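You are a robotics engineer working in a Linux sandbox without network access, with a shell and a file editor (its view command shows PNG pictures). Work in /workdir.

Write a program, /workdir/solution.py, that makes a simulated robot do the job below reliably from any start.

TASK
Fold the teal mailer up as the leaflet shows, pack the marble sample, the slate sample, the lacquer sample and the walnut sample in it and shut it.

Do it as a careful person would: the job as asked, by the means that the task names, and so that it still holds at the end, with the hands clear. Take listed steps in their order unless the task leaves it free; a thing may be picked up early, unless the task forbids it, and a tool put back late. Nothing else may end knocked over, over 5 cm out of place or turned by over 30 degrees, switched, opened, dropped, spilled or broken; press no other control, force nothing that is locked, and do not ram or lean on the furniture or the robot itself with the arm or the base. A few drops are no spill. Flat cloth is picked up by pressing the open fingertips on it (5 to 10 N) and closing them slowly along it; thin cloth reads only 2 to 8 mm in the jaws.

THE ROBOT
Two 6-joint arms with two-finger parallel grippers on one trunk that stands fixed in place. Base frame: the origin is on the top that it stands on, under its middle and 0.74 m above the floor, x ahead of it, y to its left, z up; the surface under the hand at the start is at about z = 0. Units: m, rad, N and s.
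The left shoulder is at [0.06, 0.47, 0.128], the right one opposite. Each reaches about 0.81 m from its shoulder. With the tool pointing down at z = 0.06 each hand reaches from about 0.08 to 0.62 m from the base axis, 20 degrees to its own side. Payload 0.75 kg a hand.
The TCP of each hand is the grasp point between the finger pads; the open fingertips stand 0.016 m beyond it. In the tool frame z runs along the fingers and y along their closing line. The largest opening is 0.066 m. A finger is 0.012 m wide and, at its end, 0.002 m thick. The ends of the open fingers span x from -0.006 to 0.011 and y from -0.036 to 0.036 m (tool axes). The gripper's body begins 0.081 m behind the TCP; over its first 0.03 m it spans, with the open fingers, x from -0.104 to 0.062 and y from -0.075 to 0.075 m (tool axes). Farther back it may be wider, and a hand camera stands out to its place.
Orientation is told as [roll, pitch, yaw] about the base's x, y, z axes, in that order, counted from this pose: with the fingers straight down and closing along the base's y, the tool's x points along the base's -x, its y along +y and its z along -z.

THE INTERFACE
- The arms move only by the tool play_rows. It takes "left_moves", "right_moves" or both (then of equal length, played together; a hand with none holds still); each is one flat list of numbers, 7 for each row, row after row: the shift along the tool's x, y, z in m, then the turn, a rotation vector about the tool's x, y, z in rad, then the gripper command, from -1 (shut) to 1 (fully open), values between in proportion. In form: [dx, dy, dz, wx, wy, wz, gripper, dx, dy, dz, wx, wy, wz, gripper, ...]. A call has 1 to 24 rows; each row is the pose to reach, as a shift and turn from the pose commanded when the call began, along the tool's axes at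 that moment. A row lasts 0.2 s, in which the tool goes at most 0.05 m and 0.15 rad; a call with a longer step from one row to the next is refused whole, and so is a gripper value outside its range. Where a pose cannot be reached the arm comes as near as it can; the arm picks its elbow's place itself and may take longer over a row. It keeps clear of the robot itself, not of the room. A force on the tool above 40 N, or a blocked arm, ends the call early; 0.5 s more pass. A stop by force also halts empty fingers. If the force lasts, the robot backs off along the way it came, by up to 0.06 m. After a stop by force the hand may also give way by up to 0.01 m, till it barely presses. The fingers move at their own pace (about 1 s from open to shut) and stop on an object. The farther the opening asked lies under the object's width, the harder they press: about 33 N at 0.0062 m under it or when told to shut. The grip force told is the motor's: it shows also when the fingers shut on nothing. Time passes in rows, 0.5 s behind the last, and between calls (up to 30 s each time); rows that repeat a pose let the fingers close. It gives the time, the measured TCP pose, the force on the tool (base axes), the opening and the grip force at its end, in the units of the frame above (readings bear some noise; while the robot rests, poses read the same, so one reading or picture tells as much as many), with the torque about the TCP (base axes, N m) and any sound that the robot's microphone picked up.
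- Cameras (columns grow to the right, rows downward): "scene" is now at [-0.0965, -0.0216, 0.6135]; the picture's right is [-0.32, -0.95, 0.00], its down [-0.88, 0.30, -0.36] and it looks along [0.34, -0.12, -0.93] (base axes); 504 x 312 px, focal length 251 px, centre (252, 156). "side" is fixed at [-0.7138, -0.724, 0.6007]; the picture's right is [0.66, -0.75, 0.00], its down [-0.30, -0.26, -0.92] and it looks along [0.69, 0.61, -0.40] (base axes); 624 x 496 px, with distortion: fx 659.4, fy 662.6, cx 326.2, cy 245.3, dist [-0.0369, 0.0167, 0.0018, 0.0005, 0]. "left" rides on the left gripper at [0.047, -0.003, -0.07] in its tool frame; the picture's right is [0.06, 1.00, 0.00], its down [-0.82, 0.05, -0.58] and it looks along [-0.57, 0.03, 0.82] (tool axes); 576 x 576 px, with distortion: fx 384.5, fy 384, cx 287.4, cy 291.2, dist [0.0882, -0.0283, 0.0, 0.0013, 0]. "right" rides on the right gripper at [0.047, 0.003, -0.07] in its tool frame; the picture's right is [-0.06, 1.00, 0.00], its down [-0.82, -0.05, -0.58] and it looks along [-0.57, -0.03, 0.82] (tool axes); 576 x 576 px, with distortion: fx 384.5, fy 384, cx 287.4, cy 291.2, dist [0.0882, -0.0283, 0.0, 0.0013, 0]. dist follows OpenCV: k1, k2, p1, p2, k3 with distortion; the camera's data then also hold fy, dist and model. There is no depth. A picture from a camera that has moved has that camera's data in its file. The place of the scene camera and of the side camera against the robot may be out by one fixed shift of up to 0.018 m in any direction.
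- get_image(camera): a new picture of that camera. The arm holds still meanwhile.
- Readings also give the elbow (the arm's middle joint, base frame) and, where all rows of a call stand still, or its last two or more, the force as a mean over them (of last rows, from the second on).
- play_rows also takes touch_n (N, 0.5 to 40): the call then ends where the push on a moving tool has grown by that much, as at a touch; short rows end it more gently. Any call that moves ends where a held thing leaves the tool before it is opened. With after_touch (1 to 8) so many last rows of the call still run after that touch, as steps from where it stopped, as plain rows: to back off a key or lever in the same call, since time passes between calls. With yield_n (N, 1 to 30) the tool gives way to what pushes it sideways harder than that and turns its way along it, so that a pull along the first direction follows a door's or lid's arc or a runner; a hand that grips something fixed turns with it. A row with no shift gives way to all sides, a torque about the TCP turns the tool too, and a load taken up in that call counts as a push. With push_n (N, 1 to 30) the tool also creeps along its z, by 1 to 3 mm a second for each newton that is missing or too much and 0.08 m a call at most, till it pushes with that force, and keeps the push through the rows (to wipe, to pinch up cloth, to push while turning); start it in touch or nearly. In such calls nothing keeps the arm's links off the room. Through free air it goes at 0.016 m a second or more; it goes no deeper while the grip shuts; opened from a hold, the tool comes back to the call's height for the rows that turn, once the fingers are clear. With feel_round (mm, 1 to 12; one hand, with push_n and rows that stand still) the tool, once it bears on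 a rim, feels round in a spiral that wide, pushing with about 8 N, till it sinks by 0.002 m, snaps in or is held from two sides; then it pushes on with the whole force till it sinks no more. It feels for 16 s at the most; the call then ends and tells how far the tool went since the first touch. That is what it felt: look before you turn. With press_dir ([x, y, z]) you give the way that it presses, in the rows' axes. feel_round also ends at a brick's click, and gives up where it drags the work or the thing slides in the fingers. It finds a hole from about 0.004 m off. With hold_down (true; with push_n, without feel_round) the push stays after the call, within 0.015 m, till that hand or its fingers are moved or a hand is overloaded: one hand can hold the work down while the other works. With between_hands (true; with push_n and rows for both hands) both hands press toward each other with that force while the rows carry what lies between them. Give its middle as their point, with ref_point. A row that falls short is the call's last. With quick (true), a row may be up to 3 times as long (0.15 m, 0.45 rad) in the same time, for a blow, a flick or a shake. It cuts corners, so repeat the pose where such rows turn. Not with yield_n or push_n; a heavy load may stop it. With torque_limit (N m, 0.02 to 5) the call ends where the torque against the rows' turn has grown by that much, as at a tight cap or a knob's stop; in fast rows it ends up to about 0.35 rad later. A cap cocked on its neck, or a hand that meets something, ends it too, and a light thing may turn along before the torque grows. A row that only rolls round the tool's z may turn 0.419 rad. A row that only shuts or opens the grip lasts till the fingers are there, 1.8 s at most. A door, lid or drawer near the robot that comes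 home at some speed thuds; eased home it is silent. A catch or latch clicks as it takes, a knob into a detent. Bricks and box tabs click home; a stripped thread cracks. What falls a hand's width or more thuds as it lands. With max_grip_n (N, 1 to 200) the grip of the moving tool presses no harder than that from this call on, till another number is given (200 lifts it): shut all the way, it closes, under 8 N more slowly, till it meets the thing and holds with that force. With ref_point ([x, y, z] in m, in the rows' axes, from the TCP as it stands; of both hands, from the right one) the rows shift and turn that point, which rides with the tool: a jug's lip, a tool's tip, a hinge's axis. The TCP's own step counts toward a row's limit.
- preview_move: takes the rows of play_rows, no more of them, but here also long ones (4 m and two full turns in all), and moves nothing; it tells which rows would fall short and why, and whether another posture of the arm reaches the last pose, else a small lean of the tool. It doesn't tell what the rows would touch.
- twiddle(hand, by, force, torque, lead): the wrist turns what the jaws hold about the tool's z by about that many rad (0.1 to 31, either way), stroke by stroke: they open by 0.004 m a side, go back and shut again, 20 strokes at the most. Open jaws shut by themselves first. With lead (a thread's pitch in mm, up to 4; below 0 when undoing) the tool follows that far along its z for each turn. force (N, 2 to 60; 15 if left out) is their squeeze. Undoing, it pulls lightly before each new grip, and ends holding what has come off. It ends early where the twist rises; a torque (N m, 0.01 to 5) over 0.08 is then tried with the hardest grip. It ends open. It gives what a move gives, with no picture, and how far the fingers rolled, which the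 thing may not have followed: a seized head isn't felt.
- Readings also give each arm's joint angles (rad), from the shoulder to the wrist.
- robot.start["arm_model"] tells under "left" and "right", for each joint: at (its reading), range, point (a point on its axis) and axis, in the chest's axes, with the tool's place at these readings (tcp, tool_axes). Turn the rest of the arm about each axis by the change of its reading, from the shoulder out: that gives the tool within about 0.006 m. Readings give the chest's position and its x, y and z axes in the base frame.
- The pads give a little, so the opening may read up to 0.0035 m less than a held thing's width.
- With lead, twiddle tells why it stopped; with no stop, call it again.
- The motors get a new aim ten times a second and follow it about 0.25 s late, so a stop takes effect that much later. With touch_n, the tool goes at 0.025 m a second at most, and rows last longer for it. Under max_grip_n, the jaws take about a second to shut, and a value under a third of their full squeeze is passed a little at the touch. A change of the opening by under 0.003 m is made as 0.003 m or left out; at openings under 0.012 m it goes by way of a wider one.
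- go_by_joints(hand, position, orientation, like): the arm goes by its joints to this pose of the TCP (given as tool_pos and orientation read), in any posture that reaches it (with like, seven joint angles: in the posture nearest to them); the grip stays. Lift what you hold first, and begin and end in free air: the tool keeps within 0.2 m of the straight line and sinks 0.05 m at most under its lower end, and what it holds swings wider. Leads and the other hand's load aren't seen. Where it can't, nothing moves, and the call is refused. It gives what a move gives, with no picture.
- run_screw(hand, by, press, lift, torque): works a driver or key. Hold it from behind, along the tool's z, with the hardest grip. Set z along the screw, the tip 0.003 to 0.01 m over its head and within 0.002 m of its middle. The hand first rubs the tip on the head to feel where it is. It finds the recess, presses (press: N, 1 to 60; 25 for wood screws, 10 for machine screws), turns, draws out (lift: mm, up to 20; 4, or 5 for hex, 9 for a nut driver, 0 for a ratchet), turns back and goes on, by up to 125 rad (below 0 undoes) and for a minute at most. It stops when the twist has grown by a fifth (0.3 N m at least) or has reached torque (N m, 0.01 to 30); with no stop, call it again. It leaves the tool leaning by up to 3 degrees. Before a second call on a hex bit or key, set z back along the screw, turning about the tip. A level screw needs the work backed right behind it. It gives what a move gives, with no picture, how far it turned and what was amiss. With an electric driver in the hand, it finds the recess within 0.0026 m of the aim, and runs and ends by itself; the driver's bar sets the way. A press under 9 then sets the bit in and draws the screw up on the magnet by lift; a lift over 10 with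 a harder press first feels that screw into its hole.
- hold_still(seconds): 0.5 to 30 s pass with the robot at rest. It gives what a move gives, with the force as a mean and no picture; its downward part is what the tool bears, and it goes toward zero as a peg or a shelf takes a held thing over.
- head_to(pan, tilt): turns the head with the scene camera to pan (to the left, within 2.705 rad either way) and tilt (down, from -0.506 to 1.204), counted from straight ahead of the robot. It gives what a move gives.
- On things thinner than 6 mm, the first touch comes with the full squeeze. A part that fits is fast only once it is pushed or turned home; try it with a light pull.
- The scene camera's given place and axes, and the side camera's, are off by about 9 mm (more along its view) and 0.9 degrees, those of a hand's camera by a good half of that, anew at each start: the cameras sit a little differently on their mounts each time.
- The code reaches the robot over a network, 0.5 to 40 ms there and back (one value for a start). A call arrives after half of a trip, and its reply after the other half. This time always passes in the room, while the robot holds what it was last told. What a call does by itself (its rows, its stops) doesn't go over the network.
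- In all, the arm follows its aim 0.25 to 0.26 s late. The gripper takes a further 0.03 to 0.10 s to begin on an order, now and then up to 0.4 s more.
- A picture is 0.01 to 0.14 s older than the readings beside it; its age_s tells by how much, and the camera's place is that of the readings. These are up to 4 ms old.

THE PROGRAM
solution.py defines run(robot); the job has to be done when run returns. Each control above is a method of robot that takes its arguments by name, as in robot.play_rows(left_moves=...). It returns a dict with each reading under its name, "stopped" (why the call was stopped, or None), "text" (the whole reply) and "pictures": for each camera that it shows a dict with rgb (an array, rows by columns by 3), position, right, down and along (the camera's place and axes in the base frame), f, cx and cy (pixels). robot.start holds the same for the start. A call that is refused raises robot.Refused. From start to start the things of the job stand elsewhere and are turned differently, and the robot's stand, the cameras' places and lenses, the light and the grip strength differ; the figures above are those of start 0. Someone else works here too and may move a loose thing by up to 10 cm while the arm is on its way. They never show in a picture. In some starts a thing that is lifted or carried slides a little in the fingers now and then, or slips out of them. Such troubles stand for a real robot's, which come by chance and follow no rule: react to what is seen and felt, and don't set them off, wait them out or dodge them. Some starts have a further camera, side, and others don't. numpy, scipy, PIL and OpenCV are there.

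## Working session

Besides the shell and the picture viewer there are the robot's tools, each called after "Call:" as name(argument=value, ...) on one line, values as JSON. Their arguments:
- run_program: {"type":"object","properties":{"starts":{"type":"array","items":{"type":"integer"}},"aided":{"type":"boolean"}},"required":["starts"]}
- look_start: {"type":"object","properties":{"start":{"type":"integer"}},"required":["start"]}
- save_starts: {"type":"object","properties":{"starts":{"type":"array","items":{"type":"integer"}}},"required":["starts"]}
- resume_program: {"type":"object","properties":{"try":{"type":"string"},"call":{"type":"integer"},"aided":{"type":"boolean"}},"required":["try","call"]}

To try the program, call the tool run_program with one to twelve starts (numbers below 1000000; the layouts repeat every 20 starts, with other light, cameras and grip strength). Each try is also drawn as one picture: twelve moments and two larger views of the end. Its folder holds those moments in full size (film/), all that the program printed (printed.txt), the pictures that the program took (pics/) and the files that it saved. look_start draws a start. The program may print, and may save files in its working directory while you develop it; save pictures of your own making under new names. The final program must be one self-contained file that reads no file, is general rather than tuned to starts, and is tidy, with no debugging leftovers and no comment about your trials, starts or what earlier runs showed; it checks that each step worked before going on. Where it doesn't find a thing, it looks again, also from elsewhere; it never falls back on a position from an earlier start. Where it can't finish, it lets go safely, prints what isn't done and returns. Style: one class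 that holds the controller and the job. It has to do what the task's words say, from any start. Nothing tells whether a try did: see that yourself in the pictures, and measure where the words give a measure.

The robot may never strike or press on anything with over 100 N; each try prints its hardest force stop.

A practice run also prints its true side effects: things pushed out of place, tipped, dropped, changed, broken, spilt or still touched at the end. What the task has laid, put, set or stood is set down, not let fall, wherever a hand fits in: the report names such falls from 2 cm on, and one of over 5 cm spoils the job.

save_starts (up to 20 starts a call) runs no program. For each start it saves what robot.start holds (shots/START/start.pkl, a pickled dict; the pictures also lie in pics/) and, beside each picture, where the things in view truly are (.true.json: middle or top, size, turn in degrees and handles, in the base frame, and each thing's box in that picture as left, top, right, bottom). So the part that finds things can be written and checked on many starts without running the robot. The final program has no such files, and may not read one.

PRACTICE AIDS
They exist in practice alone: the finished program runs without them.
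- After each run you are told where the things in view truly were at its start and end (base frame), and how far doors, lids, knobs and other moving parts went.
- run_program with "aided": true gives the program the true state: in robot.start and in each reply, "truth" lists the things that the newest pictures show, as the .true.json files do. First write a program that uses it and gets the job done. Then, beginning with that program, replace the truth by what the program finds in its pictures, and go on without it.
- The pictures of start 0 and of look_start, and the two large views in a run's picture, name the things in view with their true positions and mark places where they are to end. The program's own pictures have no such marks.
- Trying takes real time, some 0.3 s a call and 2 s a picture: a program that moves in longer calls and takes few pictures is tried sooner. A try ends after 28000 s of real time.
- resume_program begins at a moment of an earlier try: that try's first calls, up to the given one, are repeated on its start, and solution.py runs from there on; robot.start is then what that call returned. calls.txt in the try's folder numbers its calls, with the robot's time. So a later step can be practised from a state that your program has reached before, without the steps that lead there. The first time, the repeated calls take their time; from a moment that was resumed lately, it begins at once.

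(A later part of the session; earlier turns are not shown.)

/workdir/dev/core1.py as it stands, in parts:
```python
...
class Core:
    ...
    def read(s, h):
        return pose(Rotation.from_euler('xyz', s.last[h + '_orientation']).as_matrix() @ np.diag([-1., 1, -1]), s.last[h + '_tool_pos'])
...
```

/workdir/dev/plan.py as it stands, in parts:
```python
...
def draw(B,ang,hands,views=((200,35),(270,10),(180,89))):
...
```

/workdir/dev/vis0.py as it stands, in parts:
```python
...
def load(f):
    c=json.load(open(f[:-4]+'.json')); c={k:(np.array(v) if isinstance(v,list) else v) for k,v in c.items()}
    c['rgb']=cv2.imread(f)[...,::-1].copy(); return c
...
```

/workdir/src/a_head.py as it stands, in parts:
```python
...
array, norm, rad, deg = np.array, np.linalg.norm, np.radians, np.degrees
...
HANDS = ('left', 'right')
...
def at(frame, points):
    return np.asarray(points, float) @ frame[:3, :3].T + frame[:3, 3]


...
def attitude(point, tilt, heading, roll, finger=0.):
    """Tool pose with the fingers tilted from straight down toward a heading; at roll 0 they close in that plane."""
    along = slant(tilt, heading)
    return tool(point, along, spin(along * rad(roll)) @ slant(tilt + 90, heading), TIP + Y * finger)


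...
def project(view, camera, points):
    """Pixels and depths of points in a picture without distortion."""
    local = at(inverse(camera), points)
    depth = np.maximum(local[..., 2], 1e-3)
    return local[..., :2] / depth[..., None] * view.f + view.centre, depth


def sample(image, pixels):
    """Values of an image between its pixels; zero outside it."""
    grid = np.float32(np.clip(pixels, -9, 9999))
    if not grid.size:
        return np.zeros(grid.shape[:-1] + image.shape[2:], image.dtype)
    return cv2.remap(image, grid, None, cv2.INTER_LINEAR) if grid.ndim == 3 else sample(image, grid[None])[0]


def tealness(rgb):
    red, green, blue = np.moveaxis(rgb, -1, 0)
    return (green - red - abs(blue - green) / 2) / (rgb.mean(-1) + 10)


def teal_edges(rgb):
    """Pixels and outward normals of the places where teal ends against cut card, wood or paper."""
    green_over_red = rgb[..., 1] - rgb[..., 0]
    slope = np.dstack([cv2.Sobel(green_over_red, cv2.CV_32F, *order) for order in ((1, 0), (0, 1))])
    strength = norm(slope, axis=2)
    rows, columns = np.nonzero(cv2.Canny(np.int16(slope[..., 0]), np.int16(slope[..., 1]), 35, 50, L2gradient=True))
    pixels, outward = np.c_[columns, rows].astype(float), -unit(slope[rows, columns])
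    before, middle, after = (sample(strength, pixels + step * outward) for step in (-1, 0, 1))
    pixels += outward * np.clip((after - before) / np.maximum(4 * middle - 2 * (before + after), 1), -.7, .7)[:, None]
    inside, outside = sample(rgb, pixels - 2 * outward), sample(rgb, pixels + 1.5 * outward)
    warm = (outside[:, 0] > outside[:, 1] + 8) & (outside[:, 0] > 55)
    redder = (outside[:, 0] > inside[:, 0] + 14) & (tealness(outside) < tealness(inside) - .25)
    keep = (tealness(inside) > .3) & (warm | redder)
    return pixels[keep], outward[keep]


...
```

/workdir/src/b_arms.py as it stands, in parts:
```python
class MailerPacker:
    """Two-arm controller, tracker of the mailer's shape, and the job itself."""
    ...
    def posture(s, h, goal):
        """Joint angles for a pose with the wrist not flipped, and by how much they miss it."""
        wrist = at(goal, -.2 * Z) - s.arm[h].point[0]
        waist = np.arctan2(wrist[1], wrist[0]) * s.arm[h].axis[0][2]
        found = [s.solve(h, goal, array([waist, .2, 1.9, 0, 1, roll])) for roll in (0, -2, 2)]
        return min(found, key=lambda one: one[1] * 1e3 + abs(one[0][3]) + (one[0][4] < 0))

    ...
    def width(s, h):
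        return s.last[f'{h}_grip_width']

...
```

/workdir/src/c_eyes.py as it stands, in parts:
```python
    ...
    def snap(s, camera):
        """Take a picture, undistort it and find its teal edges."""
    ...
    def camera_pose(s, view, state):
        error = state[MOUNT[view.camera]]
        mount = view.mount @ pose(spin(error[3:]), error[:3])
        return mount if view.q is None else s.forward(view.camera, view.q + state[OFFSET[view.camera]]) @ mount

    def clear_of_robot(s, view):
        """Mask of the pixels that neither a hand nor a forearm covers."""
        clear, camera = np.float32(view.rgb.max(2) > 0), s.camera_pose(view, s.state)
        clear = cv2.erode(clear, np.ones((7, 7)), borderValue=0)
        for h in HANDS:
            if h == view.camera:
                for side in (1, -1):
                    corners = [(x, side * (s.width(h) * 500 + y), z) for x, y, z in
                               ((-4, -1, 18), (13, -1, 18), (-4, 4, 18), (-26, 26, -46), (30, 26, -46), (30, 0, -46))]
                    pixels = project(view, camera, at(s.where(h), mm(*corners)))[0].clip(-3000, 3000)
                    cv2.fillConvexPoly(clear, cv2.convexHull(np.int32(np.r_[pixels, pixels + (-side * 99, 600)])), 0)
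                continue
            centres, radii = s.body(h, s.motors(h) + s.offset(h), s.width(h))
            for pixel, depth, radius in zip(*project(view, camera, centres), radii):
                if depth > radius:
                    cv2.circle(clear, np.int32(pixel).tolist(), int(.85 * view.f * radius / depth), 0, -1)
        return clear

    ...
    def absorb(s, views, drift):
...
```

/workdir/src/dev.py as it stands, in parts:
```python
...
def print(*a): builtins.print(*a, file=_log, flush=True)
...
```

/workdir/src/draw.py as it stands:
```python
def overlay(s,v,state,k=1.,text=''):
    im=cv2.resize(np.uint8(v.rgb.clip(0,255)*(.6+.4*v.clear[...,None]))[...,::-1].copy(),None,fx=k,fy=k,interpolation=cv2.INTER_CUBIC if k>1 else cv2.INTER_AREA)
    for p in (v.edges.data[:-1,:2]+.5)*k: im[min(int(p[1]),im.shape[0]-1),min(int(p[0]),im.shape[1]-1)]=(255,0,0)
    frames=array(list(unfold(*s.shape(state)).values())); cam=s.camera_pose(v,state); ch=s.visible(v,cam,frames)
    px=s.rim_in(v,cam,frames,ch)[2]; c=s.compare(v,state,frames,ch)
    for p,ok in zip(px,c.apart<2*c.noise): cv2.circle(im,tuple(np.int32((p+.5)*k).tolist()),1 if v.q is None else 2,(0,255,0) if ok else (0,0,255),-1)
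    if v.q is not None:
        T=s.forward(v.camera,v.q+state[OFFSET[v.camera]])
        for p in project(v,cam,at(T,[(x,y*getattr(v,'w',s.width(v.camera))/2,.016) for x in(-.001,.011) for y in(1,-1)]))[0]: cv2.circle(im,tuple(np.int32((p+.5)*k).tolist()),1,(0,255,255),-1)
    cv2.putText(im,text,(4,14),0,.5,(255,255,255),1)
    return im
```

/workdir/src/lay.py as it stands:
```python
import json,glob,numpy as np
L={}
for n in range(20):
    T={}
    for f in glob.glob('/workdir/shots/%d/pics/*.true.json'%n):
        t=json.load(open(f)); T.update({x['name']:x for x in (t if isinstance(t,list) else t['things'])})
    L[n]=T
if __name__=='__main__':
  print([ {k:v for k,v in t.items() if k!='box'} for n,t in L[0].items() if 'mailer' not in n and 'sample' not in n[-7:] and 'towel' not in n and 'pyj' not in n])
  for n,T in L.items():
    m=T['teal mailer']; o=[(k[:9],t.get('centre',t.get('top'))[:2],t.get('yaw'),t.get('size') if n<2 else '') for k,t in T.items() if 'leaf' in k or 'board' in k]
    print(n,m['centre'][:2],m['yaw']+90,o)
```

Call:
run_program(starts=[0,19], aided=true)

```text
start 0: the program ran to its end; ended at 128 s after 77 calls; force stops 0; side effects: none; picture: runs/064_start0/film.png
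truly, at the start (base frame, m): teal mailer middle [0.125, 0.146, 0.002], turned -92.0 degrees; marble sample middle [0.141, -0.23, 0.014], turned 179.0 degrees; teal mailer inside top [0.129, 0.146, 0.003], turned -92.0 degrees; slate sample middle [0.056, -0.318, 0.014], turned 179.0 degrees; lacquer sample middle [0.063, -0.225, 0.014], turned 173.0 degrees; walnut sample middle [0.134, -0.324, 0.014], turned 173.0 degrees; fingertip towel middle [0.454, 0.679, 0.019], its own corners [[0.475, 0.755, 0.003], [0.546, 0.674, 0.003], [0.334, 0.617, 0.003], [0.465, 0.736, 0.029]], 33% lying open; teal mailer left lid wing middle [0.315, 0.249, 0.002], turned to 0.0 degrees (shut 90.0, open 0.0); blue pyjama top middle [0.324, -0.4, 0.029], its own corners (two of the hem, then the upper outer ends) [[0.372, -0.42, 0.002], [0.306, -0.414, 0.001], [0.238, -0.42, 0.001], [0.389, -0.362, 0.001]], the middle of its top edge [0.269, -0.385, 0.022], 20% lying open; fingertip towel middle [0.28, 0.71, 0.023], its own corners [[0.336, 0.695, 0.003], [0.292, 0.608, 0.003], [0.227, 0.621, 0.003], [0.358, 0.745, 0.003]], 27% lying open; teal mailer left back ear middle [0.222, 0.265, 0.002], turned to 0.0 degrees (shut 90.0, open 0.0); teal mailer left inner wall middle [0.133, 0.345, 0.002], turned to 0.0 degrees (shut 90.0, open 0.0); teal mailer left wall top middle [0.132, 0.311, 0.002], turned to 0.0 degrees (shut 90.0, open 0.0); sample board middle [0.098, -0.274, 0.005], turned 176.0 degrees; teal mailer left outer wall middle [0.13, 0.276, 0.002], turned to 0.0 degrees (shut 90.0, open 0.0); teal mailer tuck flap middle [0.397, 0.135, 0.002], turned to -0.0 degrees (shut 90.0, open 0.0)
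truly, at the end (base frame, m): teal mailer middle [0.125, 0.146, 0.002], turned -92.0 degrees; marble sample middle [0.141, -0.23, 0.014], turned 179.0 degrees; teal mailer inside top [0.129, 0.146, 0.003], turned -92.0 degrees; slate sample middle [0.056, -0.318, 0.014], turned 179.0 degrees; lacquer sample middle [0.063, -0.225, 0.014], turned 173.0 degrees; walnut sample middle [0.134, -0.324, 0.014], turned 173.0 degrees; mailer leaflet middle [0.534, 0.049, 0.133], turned -110.0 degrees; teal mailer right lid wing middle [0.306, 0.028, 0.002], turned to 0.0 degrees (shut 90.0, open 0.0); teal mailer left inner wall middle [0.133, 0.345, 0.002], turned to 0.0 degrees (shut 90.0, open 0.0); teal mailer left back ear middle [0.222, 0.265, 0.002], turned to 0.0 degrees (shut 90.0, open 0.0); teal mailer left wall top middle [0.132, 0.311, 0.002], turned to 0.0 degrees (shut 90.0, open 0.0); teal mailer left lid wing middle [0.315, 0.249, 0.002], turned to 0.0 degrees (shut 90.0, open 0.0); teal mailer left outer wall middle [0.13, 0.276, 0.002], turned to 0.0 degrees (shut 90.0, open 0.0); teal mailer right back ear middle [0.211, 0.02, 0.002], turned to 0.0 degrees (shut 90.0, open 0.0); teal mailer tuck flap middle [0.397, 0.135, 0.002], turned to -0.0 degrees (shut 90.0, open 0.0); teal mailer lid middle [0.309, 0.139, 0.002], turned to -0.0 degrees (shut 90.0, open 0.0)
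truly, parts that move: teal mailer left lid wing turns from 90 (shut) to 0 (open) degrees: 0 at the start, 0 to 0 on the way, 0 at the end; teal mailer left back ear turns from 90 (shut) to 0 (open) degrees: 0 at the start, 0 to 0 on the way, 0 at the end; teal mailer left inner wall turns from 90 (shut) to 0 (open) degrees: 0 at the start, 0 to 0 on the way, 0 at the end; teal mailer left wall top turns from 90 (shut) to 0 (open) degrees: 0 at the start, 0 to 0 on the way, 0 at the end; teal mailer left outer wall turns from 90 (shut) to 0 (open) degrees: 0 at the start, 0 to 0 on the way, 0 at the end; teal mailer tuck flap turns from 90 (shut) to 0 (open) degrees: -0 at the start, -0 to -0 on the way, -0 at the end; teal mailer right outer wall turns from 90 (shut) to 0 (open) degrees: 0 at the start, 0 to 0 on the way, 0 at the end; teal mailer right back ear turns from 90 (shut) to 0 (open) degrees: 0 at the start, 0 to 0 on the way, 0 at the end

start 19: the program ran to its end; ended at 551 s after 360 calls; force stops 0; side effects: mailer front is still touched; picture: runs/064_start19/film.png
truly, at the start (base frame, m): teal mailer middle [0.13, 0.177, 0.002], turned -57.0 degrees; marble sample middle [0.158, -0.219, 0.014], turned 145.0 degrees; teal mailer inside top [0.134, 0.18, 0.003], turned -57.0 degrees; slate sample middle [0.038, -0.245, 0.014], turned 145.0 degrees; lacquer sample middle [0.097, -0.171, 0.014], turned 139.0 degrees; walnut sample middle [0.1, -0.293, 0.014], turned 139.0 degrees; teal mailer right inner wall middle [0.239, 0.011, 0.002], turned to 0.0 degrees (shut 90.0, open 0.0); teal mailer right wall top middle [0.22, 0.039, 0.002], turned to 0.0 degrees (shut 90.0, open 0.0); teal mailer right outer wall middle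 [0.201, 0.068, 0.002], turned to 0.0 degrees (shut 90.0, open 0.0); teal mailer right back ear middle [0.274, 0.125, 0.002], turned to 0.0 degrees (shut 90.0, open 0.0); teal mailer right front ear middle [0.12, 0.025, 0.002], turned to -0.0 degrees (shut 90.0, open 0.0); blue pyjama top middle [0.324, -0.4, 0.029], its own corners (two of the hem, then the upper outer ends) [[0.372, -0.42, 0.002], [0.306, -0.414, 0.001], [0.238, -0.42, 0.001], [0.389, -0.362, 0.001]], the middle of its top edge [0.269, -0.385, 0.022], 20% lying open; mailer leaflet middle [0.53, 0.095, 0.133], turned -107.0 degrees; teal mailer right lid wing middle [0.346, 0.186, 0.002], turned to 0.0 degrees (shut 90.0, open 0.0); teal mailer back wall middle [0.208, 0.228, 0.002], turned to -0.0 degrees (shut 90.0, open 0.0); teal mailer front wall middle [0.053, 0.127, 0.002], turned to 0.0 degrees (shut 90.0, open 0.0)
truly, at the end (base frame, m): teal mailer middle [0.266, 0.193, 0.002], turned -90.0 degrees; marble sample middle [0.158, -0.219, 0.014], turned 145.0 degrees; teal mailer inside top [0.27, 0.193, 0.003], turned -90.0 degrees; slate sample middle [0.038, -0.245, 0.014], turned 145.0 degrees; lacquer sample middle [0.097, -0.171, 0.014], turned 139.0 degrees; walnut sample middle [0.1, -0.293, 0.014], turned 139.0 degrees; teal mailer right wall top middle [0.265, 0.098, 0.065], turned to 77.8 degrees (shut 90.0, open 0.0); teal mailer front wall middle [0.204, 0.193, 0.033], turned to 89.6 degrees (shut 90.0, open 0.0); teal mailer left front ear middle [0.198, 0.315, 0.032], turned to -12.5 degrees (shut 90.0, open 0.0); teal mailer right front ear middle [0.231, 0.098, 0.032], turned to 89.6 degrees (shut 90.0, open 0.0); teal mailer right inner wall middle [0.265, 0.101, 0.035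], turned to 101.4 degrees (shut 90.0, open 0.0); teal mailer right outer wall middle [0.265, 0.094, 0.033], turned to 89.7 degrees (shut 90.0, open 0.0); teal mailer right back ear middle [0.301, 0.097, 0.033], turned to 89.5 degrees (shut 90.0, open 0.0); teal mailer left outer wall middle [0.266, 0.323, 0.002], turned to 0.7 degrees (shut 90.0, open 0.0); teal mailer right lid wing middle [0.332, 0.082, 0.125], turned to 1.4 degrees (shut 90.0, open 0.0); teal mailer left wall top middle [0.266, 0.358, 0.002], turned to -0.0 degrees (shut 90.0, open 0.0)
truly, parts that move: teal mailer right inner wall turns from 90 (shut) to 0 (open) degrees: 0 at the start, 0 to 122.8 on the way, 101.4 at the end; teal mailer right wall top turns from 90 (shut) to 0 (open) degrees: 0 at the start, -0.1 to 98.7 on the way, 77.8 at the end; teal mailer right outer wall turns from 90 (shut) to 0 (open) degrees: 0 at the start, -0.1 to 90.6 on the way, 89.7 at the end; teal mailer right back ear turns from 90 (shut) to 0 (open) degrees: 0 at the start, -36.7 to 156.4 on the way, 89.5 at the end; teal mailer right front ear turns from 90 (shut) to 0 (open) degrees: -0 at the start, -28.3 to 169.5 on the way, 89.6 at the end; teal mailer right lid wing turns from 90 (shut) to 0 (open) degrees: 0 at the start, 0 to 4.7 on the way, 1.4 at the end; teal mailer back wall turns from 90 (shut) to 0 (open) degrees: -0 at the start, -0 to 150.2 on the way, 86.7 at the end; teal mailer front wall turns from 90 (shut) to 0 (open) degrees: 0 at the start, 0 to 148.5 on the way, 89.6 at the end
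```

```bash
cd /workdir; cat > lg.sh <<'E'
#!/bin/sh
# lg.sh run start [from-mark]
sed -n "/${3:-.}/,\$p" /workdir/runs/$1_start${2:-0}/log.txt | sed -E "s/'//g; s/  +/ /g; s/\[ /[/g; s/ \]/]/g; s/\.( |\])/\1/g; s/<steps//; s/raise_//g" | cut -c1-170
E
for k in 0 19; do echo "== $k"; ./lg.sh 064 $k; done
```

```text
== 0
L 2 find_mailer [116 133 -2] e [-9.5 -13.2 -0] s88 
MARK find_mailer call 3 t 2.7
L 8 calibrate [123 141 -3] e [-1.2 -5 -0.3] s84 l90 
L 13 calibrate [125 149 -3] e [-0.3 2.5 -0.1] s88 l82 
L 19 calibrate [123 148 -2] e [-1.4 1.4 0.1] s87 l63 
L 25 calibrate [123 148 -2] e [-1.6 1.6 0.1] s86 l90 
L 30 calibrate [123 148 -2] e [-1.6 1.5 0.1] s86 l87 
L 34 calibrate [124 148 -2] e [-1.2 1.6 0.1] s88 l88 
L 38 calibrate [124 147 -2] e [-0.6 1.2 0.1] s88 l72 
MARK calibrate_left call 40 t 67.4
L 44 calibrate [122 147 -3] e [-2.7 0.8 -0.5] s85 r85 
L 49 calibrate [122 147 -3] e [-2.7 1 -0.4] s87 r85 
L 53 calibrate [123 147 -3] e [-2.3 1 -0.3] s88 r91 
L 58 calibrate [123 147 -3] e [-1.5 1.2 -0.3] s85 r88 
L 63 calibrate [123 147 -3] e [-2.1 0.8 -0.3] s87 r42 
L 67 calibrate [123 147 -3] e [-1.7 0.3 -0.3] s85 r60 
L 72 calibrate [123 147 -3] e [-1.8 0.8 -0.2] s86 r69 
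 !! 73 park<calibrate stopped in row 24 (right hand): the arm was blocked
FAILED calibrate [right] RuntimeError(stopped in row 24 (right hand): the arm was blocked; the commanded pose is now the measured one) 
L 76 steps [123 148 -3] e [-2 1.8 -0.3] s82 l72 r52 
MARK failed call 77 t 127.8
== 19
L 2 find_mailer [124 166 34] e [-6.7 -11.1 0.6] s87 
MARK find_mailer call 3 t 2.7
L 7 calibrate [141 169 33] e [10.8 -8.9 -0.4] s85 l81 
L 13 calibrate [142 167 33] e [11.5 -10.4 -0.5] s84 l83 
L 19 calibrate [134 174 33] e [3.5 -3.1 0.2] s87 l81 
L 23 calibrate [134 175 33] e [3.7 -2.1 0.1] s87 l82 
L 28 calibrate [136 175 33] e [5.2 -2 -0] s86 l83 
L 32 calibrate [136 176 33] e [5.5 -1.4 -0] s88 l85 
L 38 calibrate [136 176 33] e [5.7 -1.1 -0] s87 l88 
MARK calibrate_left call 40 t 75.0
L 44 calibrate [133 175 32] e [2.8 -2.4 -0.6] s87 r85 
L 49 calibrate [135 176 33] e [4.5 -1.9 -0.2] s88 r83 
L 54 calibrate [135 175 33] e [4.7 -1.8 -0.3] s87 r79 
L 59 calibrate [134 175 33] e [3.7 -2.3 -0.4] s86 r84 
L 63 calibrate [134 175 33] e [3.7 -1.8 -0.7] s87 r83 
L 67 calibrate [134 175 33] e [3.4 -2 -0.4] s87 r65 
L 72 calibrate [134 175 33] e [3.2 -2 -0.4] s84 r78 
MARK calibrate_right call 75 t 140.7
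L 79 approach<press_on [134 175 33] e [3.7 -2.6 -0.4] s88 l81 
 bear bear<press_on z -1.2 l tip [-11.6 -10 5.6] err [0.2 0.1 -0] F 17 w 60.1
L 89 approach<press_on [134 175 33] e [2.7 -1.5 -0.5] s85 r61 
 bear bear<press_on z -1.0 r tip [185.3 -102.7 5.8] err [-0.1 -0 -0.1] F 12 w 0.0
L 98 slide<lay_straight [76 191 14] e [3.2 -1.8 -0.4] s88 
L 100 slide<lay_straight [81 203 13] e [3.7 -1.3 -0.5] s89 
L 102 slide<lay_straight [81 203 13] e [3.6 -1.4 -0.5] s89 
L 104 slide<lay_straight [81 203 13] e [3.7 -1.3 -0.5] s88 
L 116 approach<pry [81 204 13] e [3.4 -0.6 -0.4] s85 r77 
 bear bear<pry z 0.9 r tip [83.8 -146.5 26.3] err [0.1 -0.1 -0.1] F 11 w 64.7
L 128 pry<take_back_ear [82 204 14] e [3.8 -0.7 -0.5] s86 r73 rbe 21(-1) 
L 137 back_wall [82 203 13] e [4.4 -1.7 -0.6] s84 rbe -20(-1) bwa 90(+1) 
L 140 back_wall [202 200 2] e [3.5 -1.9 -0.6] s80 rbe 3(-0) bwa 51(-1) 
L 146 approach<press_on [204 201 2] e [3.5 -2.1 -0.6] s80 l79 
 bear bear<press_on z -1.4 l tip [-107.6 -46.5 2.8] err [0.1 0.1 -0.1] F 19 w 0.0
 at 155 back wall r tip [27.1 -109.7 30.7] err [-0.3 -0.6 1.6] F 23 w 2.6
L 157 back_wall [204 200 1] e [3.9 -2 -0.6] s81 rbe -17(-2) bwa 92(-0) 
L 166 back_wall [205 198 0] e [3.6 -1.9 -0.5] s82 r39 rbe 23(+1) bwa 89(-0) 
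MARK back_wall call 167 t 274.1
L 169 slide<front_wall [253 206 -2] e [3.6 -2.7 -0.7] s84 bwa 85(-0) 
L 174 approach<press_on [252 206 -2] e [2.9 -2.7 -0.5] s81 r53 
 bear bear<press_on z -0.7 r tip [1.7 -113.5 3.1] err [0 -0.2 -0.3] F 23 w 0.0
L 187 approach<pry [253 206 -2] e [3.5 -2.4 -0.7] s83 l69 
 bear bear<pry z 0.3 l tip [-119.4 -73.2 27.9] err [0.1 0.2 0.2] F 12 w 64.2
L 197 pry<front_wall [254 205 -2] e [3.6 -2.7 -0.6] s81 l77 fwa 15(-0) 
 at 211 front wall l tip [-19.6 -73.3 31.9] err [0.6 -0.3 -0.4] F 5 w 0.0
L 215 front_wall [256 204 -3] e [3.9 -2.6 -0.4] s75 l93 rfe -13(-1) fwa 88(-1) lfe -13(+0) 
MARK front_wall call 216 t 332.5
L 221 approach<grip_front_wall [256 204 -3] e [4 -2.2 -0.4] s80 l71 
L 227 grip_front_wall<hold_for [256 203 -3] e [4.3 -2.9 -0.3] s87 fwa 91(-3) 
L 230 carry<hold_for [256 206 0] e [4 -3.1 -0.7] s84 
L 237 approach<sweep [256 206 0] e [4.5 -3.8 -0.6] s83 r60 
 at 251 right back ear r tip [35.1 -60.5 19.8] err [-0.9 0.1 0.6] F 3 w 0.0
L 255 sweep<fold_ears [256 207 0] e [3.6 -3.5 -0.7] s78 r83 rbe 86(-1) 
L 259 approach<sweep [256 208 0] e [3.9 -2.5 -0.7] s73 r85 bwa 80(+1) lbe -18(+16) 
 at 275 right front ear r tip [-34.4 -69.3 17] err [0.6 -1 -0.9] F 4 w 0.0
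L 279 sweep<fold_ears [256 208 0] e [4.1 -2.3 -0.9] s71 r87 rfe 89(-5) 
MARK fold_ears_right call 280 t 434.4
L 286 approach<pry [256 209 0] e [3.9 -1.4 -0.7] s73 r47 rfe 89(-7) 
 bear bear<pry z 1.1 r tip [-22.8 -217.2 26.3] err [0.1 -0.2 -0.3] F 7 w 64.6
L 297 pry<fold_side [257 213 1] e [3.8 -2.4 -0.6] s74 r43 riwa 27(-0) rfe 89(-7) 
L 300 carry<fold_side [269 190 -1] e [4.2 -2.1 -0.7] s75 rfe 89(-6) 
L 308 approach<straighten_back_wall [269 189 -1] e [4.7 -2.4 -0.2] s73 r25 lbe -18(+16) rfe 89(-6) 
L 314 straighten_back_wall<fold_side [269 189 -1] e [3.6 -2.5 -0.6] s77 r46 bwa 89(+1) lbe -18(+16) 
L 318 approach<fold_side [269 189 -1] e [4.6 -1.9 -0.7] s76 r68 lbe -18(+16) 
 at 324 (0, 6, 42) r tip [-19.3 -202 30.1] err [-1.1 0.7 -2.9] F 3 w 0.0
 at 325 (20, 11, 50) r tip [-18 -171.2 69.7] err [0.1 0.4 -0.1] F 5 w 0.0
 at 326 (50, 12, 52) r tip [-17.3 -126 94.3] err [0.8 0.2 -0.5] F 8 w 0.0
 at 327 (70, 12, 52) r tip [-17.3 -92.1 98.2] err [0.7 0.6 -0.6] F 6 w 0.0
L 331 fold_side [269 189 -1] e [4.5 -2.8 -0.6] s71 r33 rowa 39(+2) rfe 89(-6) 
 at 334 (45, 2, 26) r tip [-19.4 -155.9 44.4] err [0 1 -1.3] F 1 w 22.9
 at 335 (70, 4, 28) r tip [-19.5 -129.1 61.7] err [0.5 0.1 0.1] F 6 w 22.9
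 at 336 (90, 10, 30) r tip [-19.5 -103.2 64.6] err [0.4 -0.7 -0.8] F 13 w 22.7
 at 337 (90, 45, 35) r tip [-20 -94.2 60.8] err [-0 2.5 -0.9] F 11 w 23.7
 at 338 (90, 70, 35) r tip [-20.1 -93.5 50.7] err [-0.2 1.2 -6.4] F 11 w 24.4
 at 339 (90, 90, 35) r tip [-20.1 -92.4 49.2] err [-0.2 -0.7 -2.9] F 23 w 25.4
L 341 fold_side [270 190 -1] e [4.7 -2.4 -0.9] s78 rwat 99(-9) rowa 90(-8) rfe 90(-5) riwa 35(+1) rbe 92(-7) 
 at 342 (90, 89, 37) r tip [-19.2 -92.1 46.3] err [-1.9 -1.4 -4.2] F 13 w 23.9
 at 343 (90, 88, 42) r tip [-17.4 -89.1 42.6] err [-4.5 -1.1 -6.7] F 16 w 24.4
 at 344 (90, 88, 50) r tip [-11.9 -80.8 27.5] err [-1.5 0.7 -5.7] F 19 w 38.6
 !! 345 roll<latch_side stopped in row 6 (right hand): the held thing left the tool
 at 346 (90, 90, 68) r tip [-9.9 -88.4 27.4] err [-0.2 0.4 -5.2] F 6 w 20.4
 at 347 pinched r tip [-12.7 -93.7 32.5] err [-3 1.6 -2.7] F 13 w 13.1
 at 350 pinched r tip [-10 -93.5 37.3] err [-0.5 1.7 2] F 13 w 12.5
 at 352 level r tip [-11.2 -96 35] err [-1.4 -0.8 2.5] F 20 w 8.7
L 356 latch_side<fold_side [270 189 -1] e [4.9 -3.4 -0.5] s74 r96 rwat 78(+4) riwa 101(-3) rbe 90(-5) 
FAILED fold_side [right] RuntimeError(the tabs of the right wall have not clicked) 
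L 359 steps [270 189 -1] e [4.4 -3.2 -0.5] s73 l84 r96 rbe 90(-5) 
MARK failed call 360 t 550.9
```

```bash
cd /workdir/src && cat > rp.py <<'E'
"""rp.py run start n1,n2,.. : replay looks, draw overlays to /tmp/m.png"""
import pickle,json,glob,time,sys
src=''.join(open('/workdir/src/'+f).read() for f in('a_head.py','a2_tables.py','b_arms.py','c_eyes.py'))
exec(src); exec(open('/workdir/src/draw.py').read())
np.set_printoptions(precision=1,suppress=True,linewidth=200)
MailerPacker.fitted=lambda *a:0
def looks(d):
    f=open(d+'/looks.pkl','rb')
    while True:
        try: yield pickle.load(f)
        except EOFError: return
def make(start):
    class R: pass
    R.start=pickle.load(open('/workdir/shots/%d/start.pkl'%(start%20),'rb')); return MailerPacker(R)
def views(s,d,L):
    out=[]
    for n,c,p,last in L['shots']:
        s.last=last; p=dict(p); p['rgb']=cv2.imread('%s/pics/%03d_%s.png'%(d,n,c))[...,::-1]; s.picture=lambda c:p
        v=s.snap(c); v.w=s.width(c) if c in HANDS else 0; out.append(v)
    return out
def restore(s,L):
    P=L['prior']; s.state,s.doubt,s.angle,s.box=P['state'].copy(),P['doubt'].copy(),dict(P['angle']),P['box']
    for h in HANDS: s.arm[h].seen_at=P['seen'][h]
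if __name__=='__main__':
    d='/workdir/runs/%s_start%s'%tuple(sys.argv[1:3]); s=make(int(sys.argv[2])); want=[int(x) for x in sys.argv[3].split(',')]; ims=[]; cams=sys.argv[4] if len(sys.argv)>4 else 'lr'
    for L in looks(d):
        if L['n'] not in want: continue
        restore(s,L); V=views(s,d,L); s.absorb(V,L['prior']['drift'])
        print(L['n'],{k:round(float(v),2) for k,v in s.agreement.items()},{n:(round(a),round(s.angle[n]-a)) for n,a in L['truth'][0].items() if abs(s.angle[n]-a)>4})
        for v in V:
            if v.camera[0] in cams:
                im=overlay(s,v,s.state,.75 if v.q is not None else 2,'%d %s'%(L['n'],v.camera))
                if v.q is None:
                    c=project(v,s.camera_pose(v,s.state),at(s.box,(.05,0,.05)))[0]*2; im=cv2.getRectSubPix(im,(432,432),(float(c[0]),float(c[1])))
                ims.append(im)
    cols=min(4,len(ims)); ims+=[0*ims[0]]*(-len(ims)%cols)
    cv2.imwrite('/tmp/m.png',np.vstack([np.hstack(ims[i:i+cols]) for i in range(0,len(ims),cols)]))
E
OMP_NUM_THREADS=1 python3 rp.py 064 19 89,116,166,174,286,308,331,356; cd ..; sed -i 's/^sed/sed/' lg.sh; grep -h "push\|SOUND" runs/050_start0/log.txt | cut -c1-100;  grep -h "^TR" runs/050_start0/log.txt | sed -E "s/.*('rwat': [0-9.]+).*/\1/" | tr '\n' ' '; cd src; python3 - <<'E'
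import pickle,numpy as np
np.set_printoptions(precision=2,suppress=True)
exec(open('rp.py').read().split('if __name__')[0])
np.set_printoptions(precision=2,suppress=True)
for L in looks('/workdir/runs/064_start0'):
    if L['n']>=58: print(L['n'],np.array(L['shots'][-1][3]['right_joint angles']),L['shots'][-1][3]['right_tool_pos'],L['shots'][-1][3]['time_s'])
s=make(0); print(s.posture('right',attitude(array([.27,-.25,.2]),0,0,90)),s.posture('left',attitude(array([.27,.42,.2]),0,0,90)))
E
```

```text
   SOUND 401.3 heard: click, click
push 10 r tip [-19.8 -96.1  64. ] err [ 0.1 -2.5  1.1] [-0.5 -0.2 -0.1] F [-1.5, -2.1, 13.2] w 0.0 q
push 18 r tip [-19.7 -96.6  63.9] err [ 0.2 -3.   1. ] [-0.7 -0.1  0. ] F [-1.4, -2.6, 19.2] w 0.0 q
push 26 r tip [-19.6 -96.7  63.8] err [ 0.3 -3.1  0.9] [-0.7 -0.1  0. ] F [-0.2, 4.2, 29.2] w 0.0 q 
MARK pushed call 353 t 405.4
'rwat': 71.3 'rwat': 77.4 'rwat': 78.4 'rwat': 80.0 'rwat': 80.4 'rwat': 80.5 'rwat': 80.5 'rwat': 80.5 'rwat': 80.5 58 [1.09 1.16 0.   0.23 0.92 1.8  2.12] [0.1852, 0.1071, 0.1204] 96.2
63 [ 1.03  1.09  0.    0.02  0.09  2.2  -1.6 ] [0.3193, -0.0107, 0.15] 107.6
67 [ 1.45  1.14  0.    0.04 -0.03  1.99  0.22] [0.1339, 0.0948, 0.1143] 111.8
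72 [ 1.46  1.14  0.    0.04 -0.09  1.42  2.44] [0.1544, 0.2019, 0.1461] 120.0
76 [ 0.95  0.92  0.    0.02 -0.01  2.21 -1.33] [0.3618, -0.0535, 0.2408] 126.0
(array([ 0.82, -0.19,  1.82, -0.  ,  1.51, -2.32]), np.float64(1.1428837043735463e-06)) (array([ 0.24, -0.49,  2.08, -0.  ,  1.55, -2.9 ]), np.float64(3.238868500993434e-07))[ WARN:0@0.318] global loadsave.cpp:275 findDecoder imread_('/workdir/runs/064_start19/pics/088_scene.png'): can't open/read file: check file path/integrity
Traceback (most recent call last):
  File "/workdir/src/rp.py", line 28, in <module>
    restore(s,L); V=views(s,d,L); s.absorb(V,L['prior']['drift'])
                    ~~~~~^^^^^^^
  File "/workdir/src/rp.py", line 18, in views
    s.last=last; p=dict(p); p['rgb']=cv2.imread('%s/pics/%03d_%s.png'%(d,n,c))[...,::-1]; s.picture=lambda c:p
                                     ~~~~~~~~~~~~~~~~~~~~~~~~~~~~~~~~~~~~~~~~~^^^^^^^^^^
TypeError: 'NoneType' object is not subscriptable
```

View /tmp/m.png

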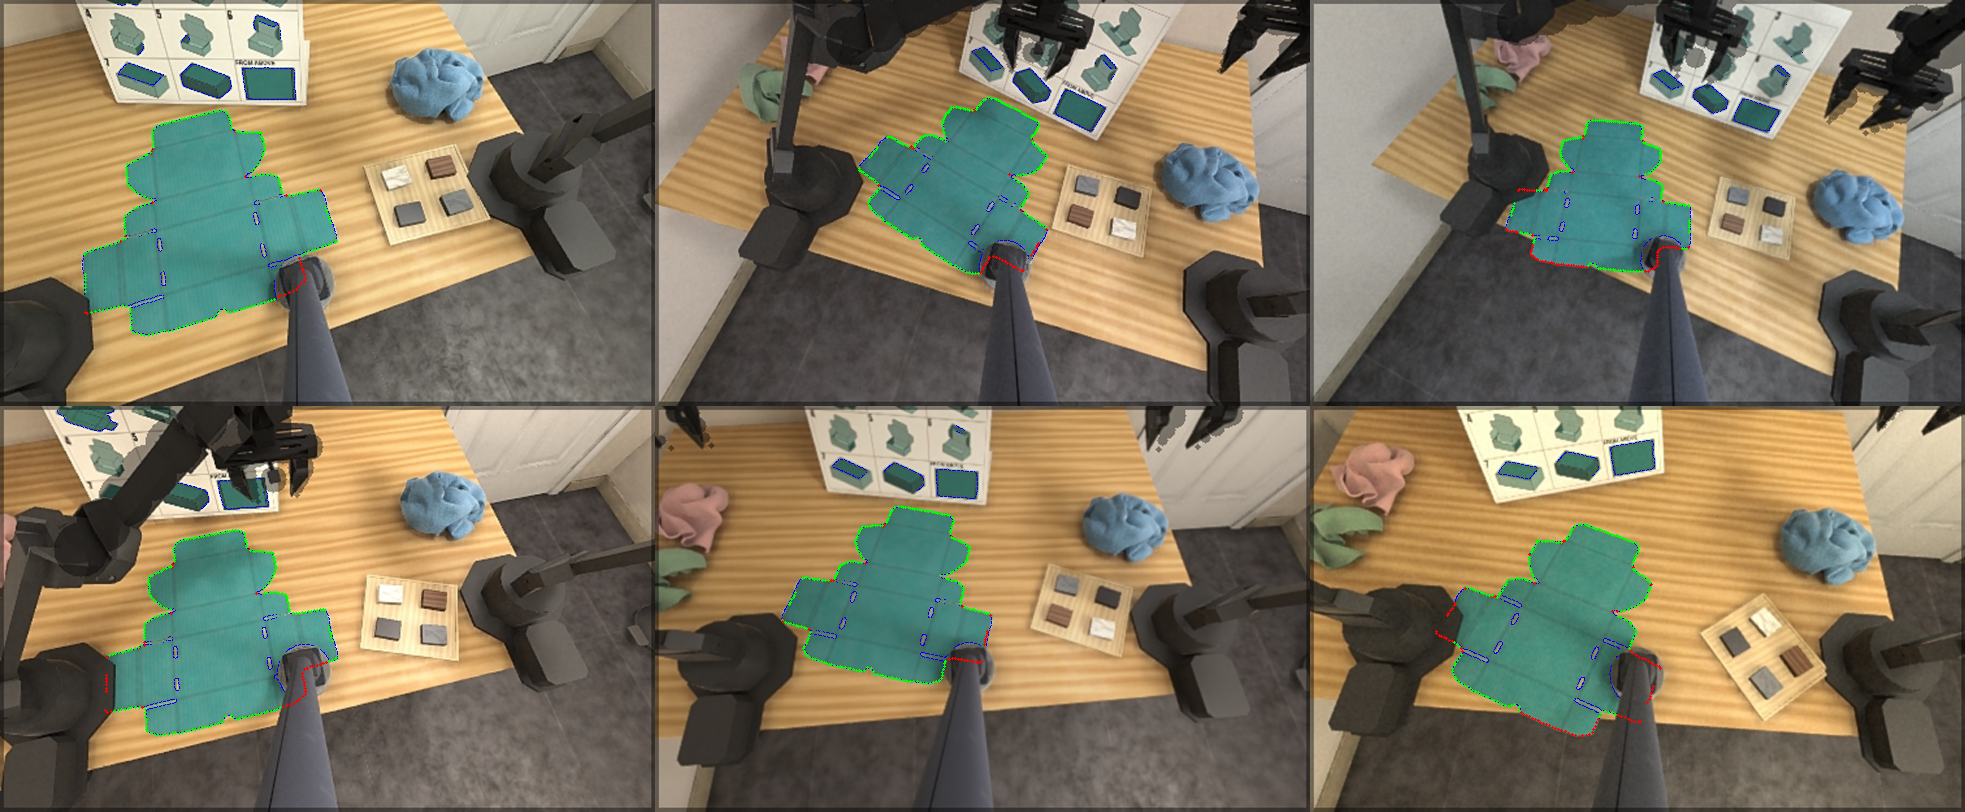

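```bash
cd /workdir/src && ls ../runs/064_start19/pics | grep png | head -12 | tr '\n' ' '; grep -n get_image ../runs/064_start19/calls.txt | head -8 | tr '\n' ' '; ls ../runs/064_start19/pics | grep -c png;  grep -c get_image ../runs/064_start19/calls.txt; ls ../runs/064_start19/pics | grep png | tail -32 | tr '\n' ' '
```

```text
000_left.png 000_right.png 000_scene.png 000_side.png 002_scene.png 007_scene.png 008_left.png 015_scene.png 016_left.png 023_scene.png 024_left.png 028_scene.png 2:2 1.3 s get_image 6:6 8.7 s get_image 7:7 8.7 s get_image 12:12 22.0 s get_image 13:13 22.0 s get_image 18:18 35.2 s get_image 19:19 35.3 s get_image 22:22 41.5 s get_image 92
88
241_left.png 246_scene.png 247_left.png 253_scene.png 256_scene.png 262_scene.png 263_right.png 281_scene.png 282_right.png 285_scene.png 286_right.png 306_scene.png 307_right.png 313_scene.png 314_right.png 324_scene.png 325_right.png 328_scene.png 335_scene.png 336_right.png 341_scene.png 342_right.png 345_scene.png 346_right.png 358_scene.png 359_right.png 369_scene.png 383_scene.png 384_right.png 385_scene.png 386_left.png 387_right.png 
```

```bash
cd /workdir/src && python3 - <<'E'
t=open('rp.py').read()
t=t.replace("def views(s,d,L):\n    out=[]\n","""def files(d):
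    calls=[int(l.split()[0]) for l in open(d+'/calls.txt') if 'get_image' in l]
    pics=sorted([f for f in glob.glob(d+'/pics/*.png') if '/000_' not in f],key=lambda f:int(f.split('/')[-1].split('_')[0]))
    return dict(zip(calls[::-1],pics[::-1]))
def views(s,d,L):
    out=[]; F=files(d)
""").replace("cv2.imread('%s/pics/%03d_%s.png'%(d,n,c))","cv2.imread(F[n])")
open('rp.py','w').write(t)
E
OMP_NUM_THREADS=1 python3 rp.py 064 19 89,116,166,174,286,308,331,356
```

```text
89 {'scene': 0.85, 'right': 0.61} {}
116 {'scene': 0.85, 'right': 0.77} {}
166 {'scene': 0.82, 'right': 0.39} {}
174 {'scene': 0.81, 'right': 0.53} {}
286 {'scene': 0.73, 'right': 0.47} {'right front ear': (89, -7)}
308 {'scene': 0.73, 'right': 0.25} {'left back ear': (-18, 16), 'right front ear': (89, -6)}
331 {'scene': 0.71, 'right': 0.33} {'right front ear': (89, -6)}
356 {'scene': 0.74, 'right': 0.96} {'right wall top': (78, 4), 'right front ear': (90, -5), 'right back ear': (90, -5)}
```

View /tmp/m.png

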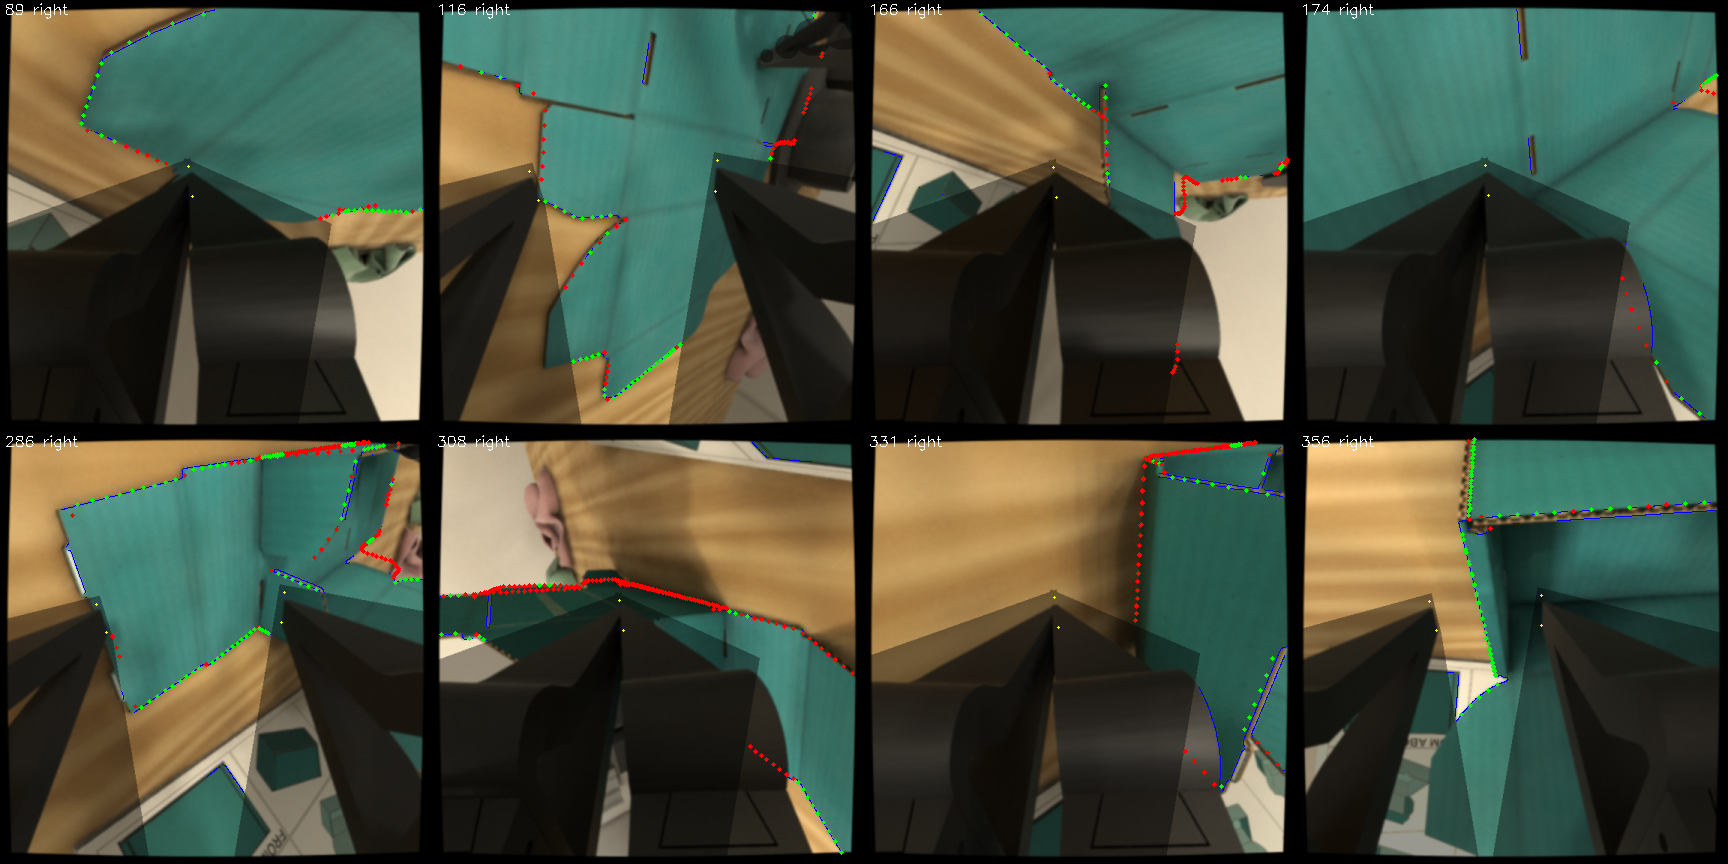

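```bash
cd /workdir/src && python3 - <<'E'
p='a_head.py'; t=open(p).read()
a=t.index("    inside, outside = sample(rgb, pixels - 2 * outward)"); b=t.index("    return pixels[keep], outward[keep]")
t=t[:a]+"""    inside, keep = sample(rgb, pixels - 2.5 * outward), False
    for distance in (1.5, 3.5):
        outside = sample(rgb, pixels + distance * outward)
        warm = outside[:, 0] > np.maximum(1.08 * outside[:, 1] + 3, 40)
        redder = (outside[:, 0] > inside[:, 0] + 14) & (tealness(outside) < tealness(inside) - .25)
        keep |= (tealness(inside) > .28) & (warm | redder)
"""+t[b:]
t=t.replace("np.int16(slope[..., 1]), 35, 50,","np.int16(slope[..., 1]), 25, 40,")
open(p,'w').write(t)
p='c_eyes.py'; t=open(p).read()
t=t.replace("((-4, -1, 18), (13, -1, 18), (-4, 4, 18), (-26, 26, -46), (30, 26, -46), (30, 0, -46))","((-4, -1, 18), (12, -1, 18), (-26, 26, -46), (30, 26, -46), (30, 0, -46))").replace("pixels + (-side * 99, 600)","pixels + (side * 200, 600)")
open(p,'w').write(t)
E
OMP_NUM_THREADS=1 python3 rp.py 064 19 89,116,166,174,286,308,331,356 | cut -c1-100
cat > tv2.py <<'E'
exec(open('rp.py').read().split('if __name__')[0])
from lay import L
ims=[]; C={}
for n in range(20):
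    s=make(n); s.picture=lambda c:s.robot.start['pictures'][c]; v=s.snap('scene')
    T=json.load(open(glob.glob('/workdir/shots/%d/pics/*scene.true.json'%n)[0])); T=T if isinstance(T,list) else T['things']
    B=[t for t in T if t['name'].endswith(' sample')]
    for t in B:
        l,tp,r,b=t['box']; x,y=(l+r)//2,(tp+b)//2; C.setdefault(t['name'],[]).append(v.rgb[y-2:y+3,x-2:x+3].mean((0,1)))
    c=np.mean([t['box'] for t in B],0); x,y=(c[0]+c[2])/2,(c[1]+c[3])/2; C.setdefault('board',[]).append(v.rgb[int(y)-2:int(y)+3,int(x)-2:int(x)+3].mean((0,1)))
    ims.append(cv2.resize(cv2.getRectSubPix(np.uint8(v.rgb[...,::-1]),(110,110),(x,y)),None,fx=2.4,fy=2.4,interpolation=cv2.INTER_CUBIC))
np.set_printoptions(precision=2)
for k,c in C.items():
    c=array(c); f=np.c_[c[:,1],c[:,0]/c[:,1],c[:,2]/c[:,1]]; print(k,len(c),f.min(0),f.mean(0),f.max(0))
top=np.vstack([np.hstack(ims[i:i+7]) for i in (0,7)])
fs=[f for f in sorted(glob.glob('/workdir/runs/059_start0/pics/*right.png'))][:4]
hand=np.hstack([cv2.resize(cv2.imread(f),(462,462)) for f in fs])
cv2.imwrite('/tmp/m.png',np.vstack([top,hand]))
E
OMP_NUM_THREADS=1 python3 tv2.py
```

```text
89 {'scene': 0.85, 'right': 0.85} {}
116 {'scene': 0.87, 'right': 0.89} {}
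166 {'scene': 0.82, 'right': 0.68} {}
174 {'scene': 0.83, 'right': 0.54} {}
286 {'scene': 0.75, 'right': 0.75} {'right front ear': (89, -7)}
308 {'scene': 0.77, 'right': 0.77} {'right front ear': (89, -6)}
331 {'scene': 0.75, 'right': 0.82} {'right front ear': (89, -7)}
356 {'scene': 0.7, 'right': 0.93} {'right wall top': (78, 5), 'right front ear': (90, -5), 'right ba
marble sample 20 [184.93   0.98   0.84] [225.04   1.04   0.92] [254.63   1.1    1.  ]
slate sample 20 [107.33   0.96   0.89] [132.51   1.03   0.96] [177.     1.09   1.04]
lacquer sample 20 [48.16  0.99  0.91] [93.63  1.06  0.96] [164.56   1.11   1.05]
walnut sample 20 [66.58  1.21  0.68] [103.97   1.34   0.77] [137.54   1.47   0.85]
board 20 [145.74   1.     0.67] [203.72   1.14   0.75] [254.81   1.23   0.84]
```

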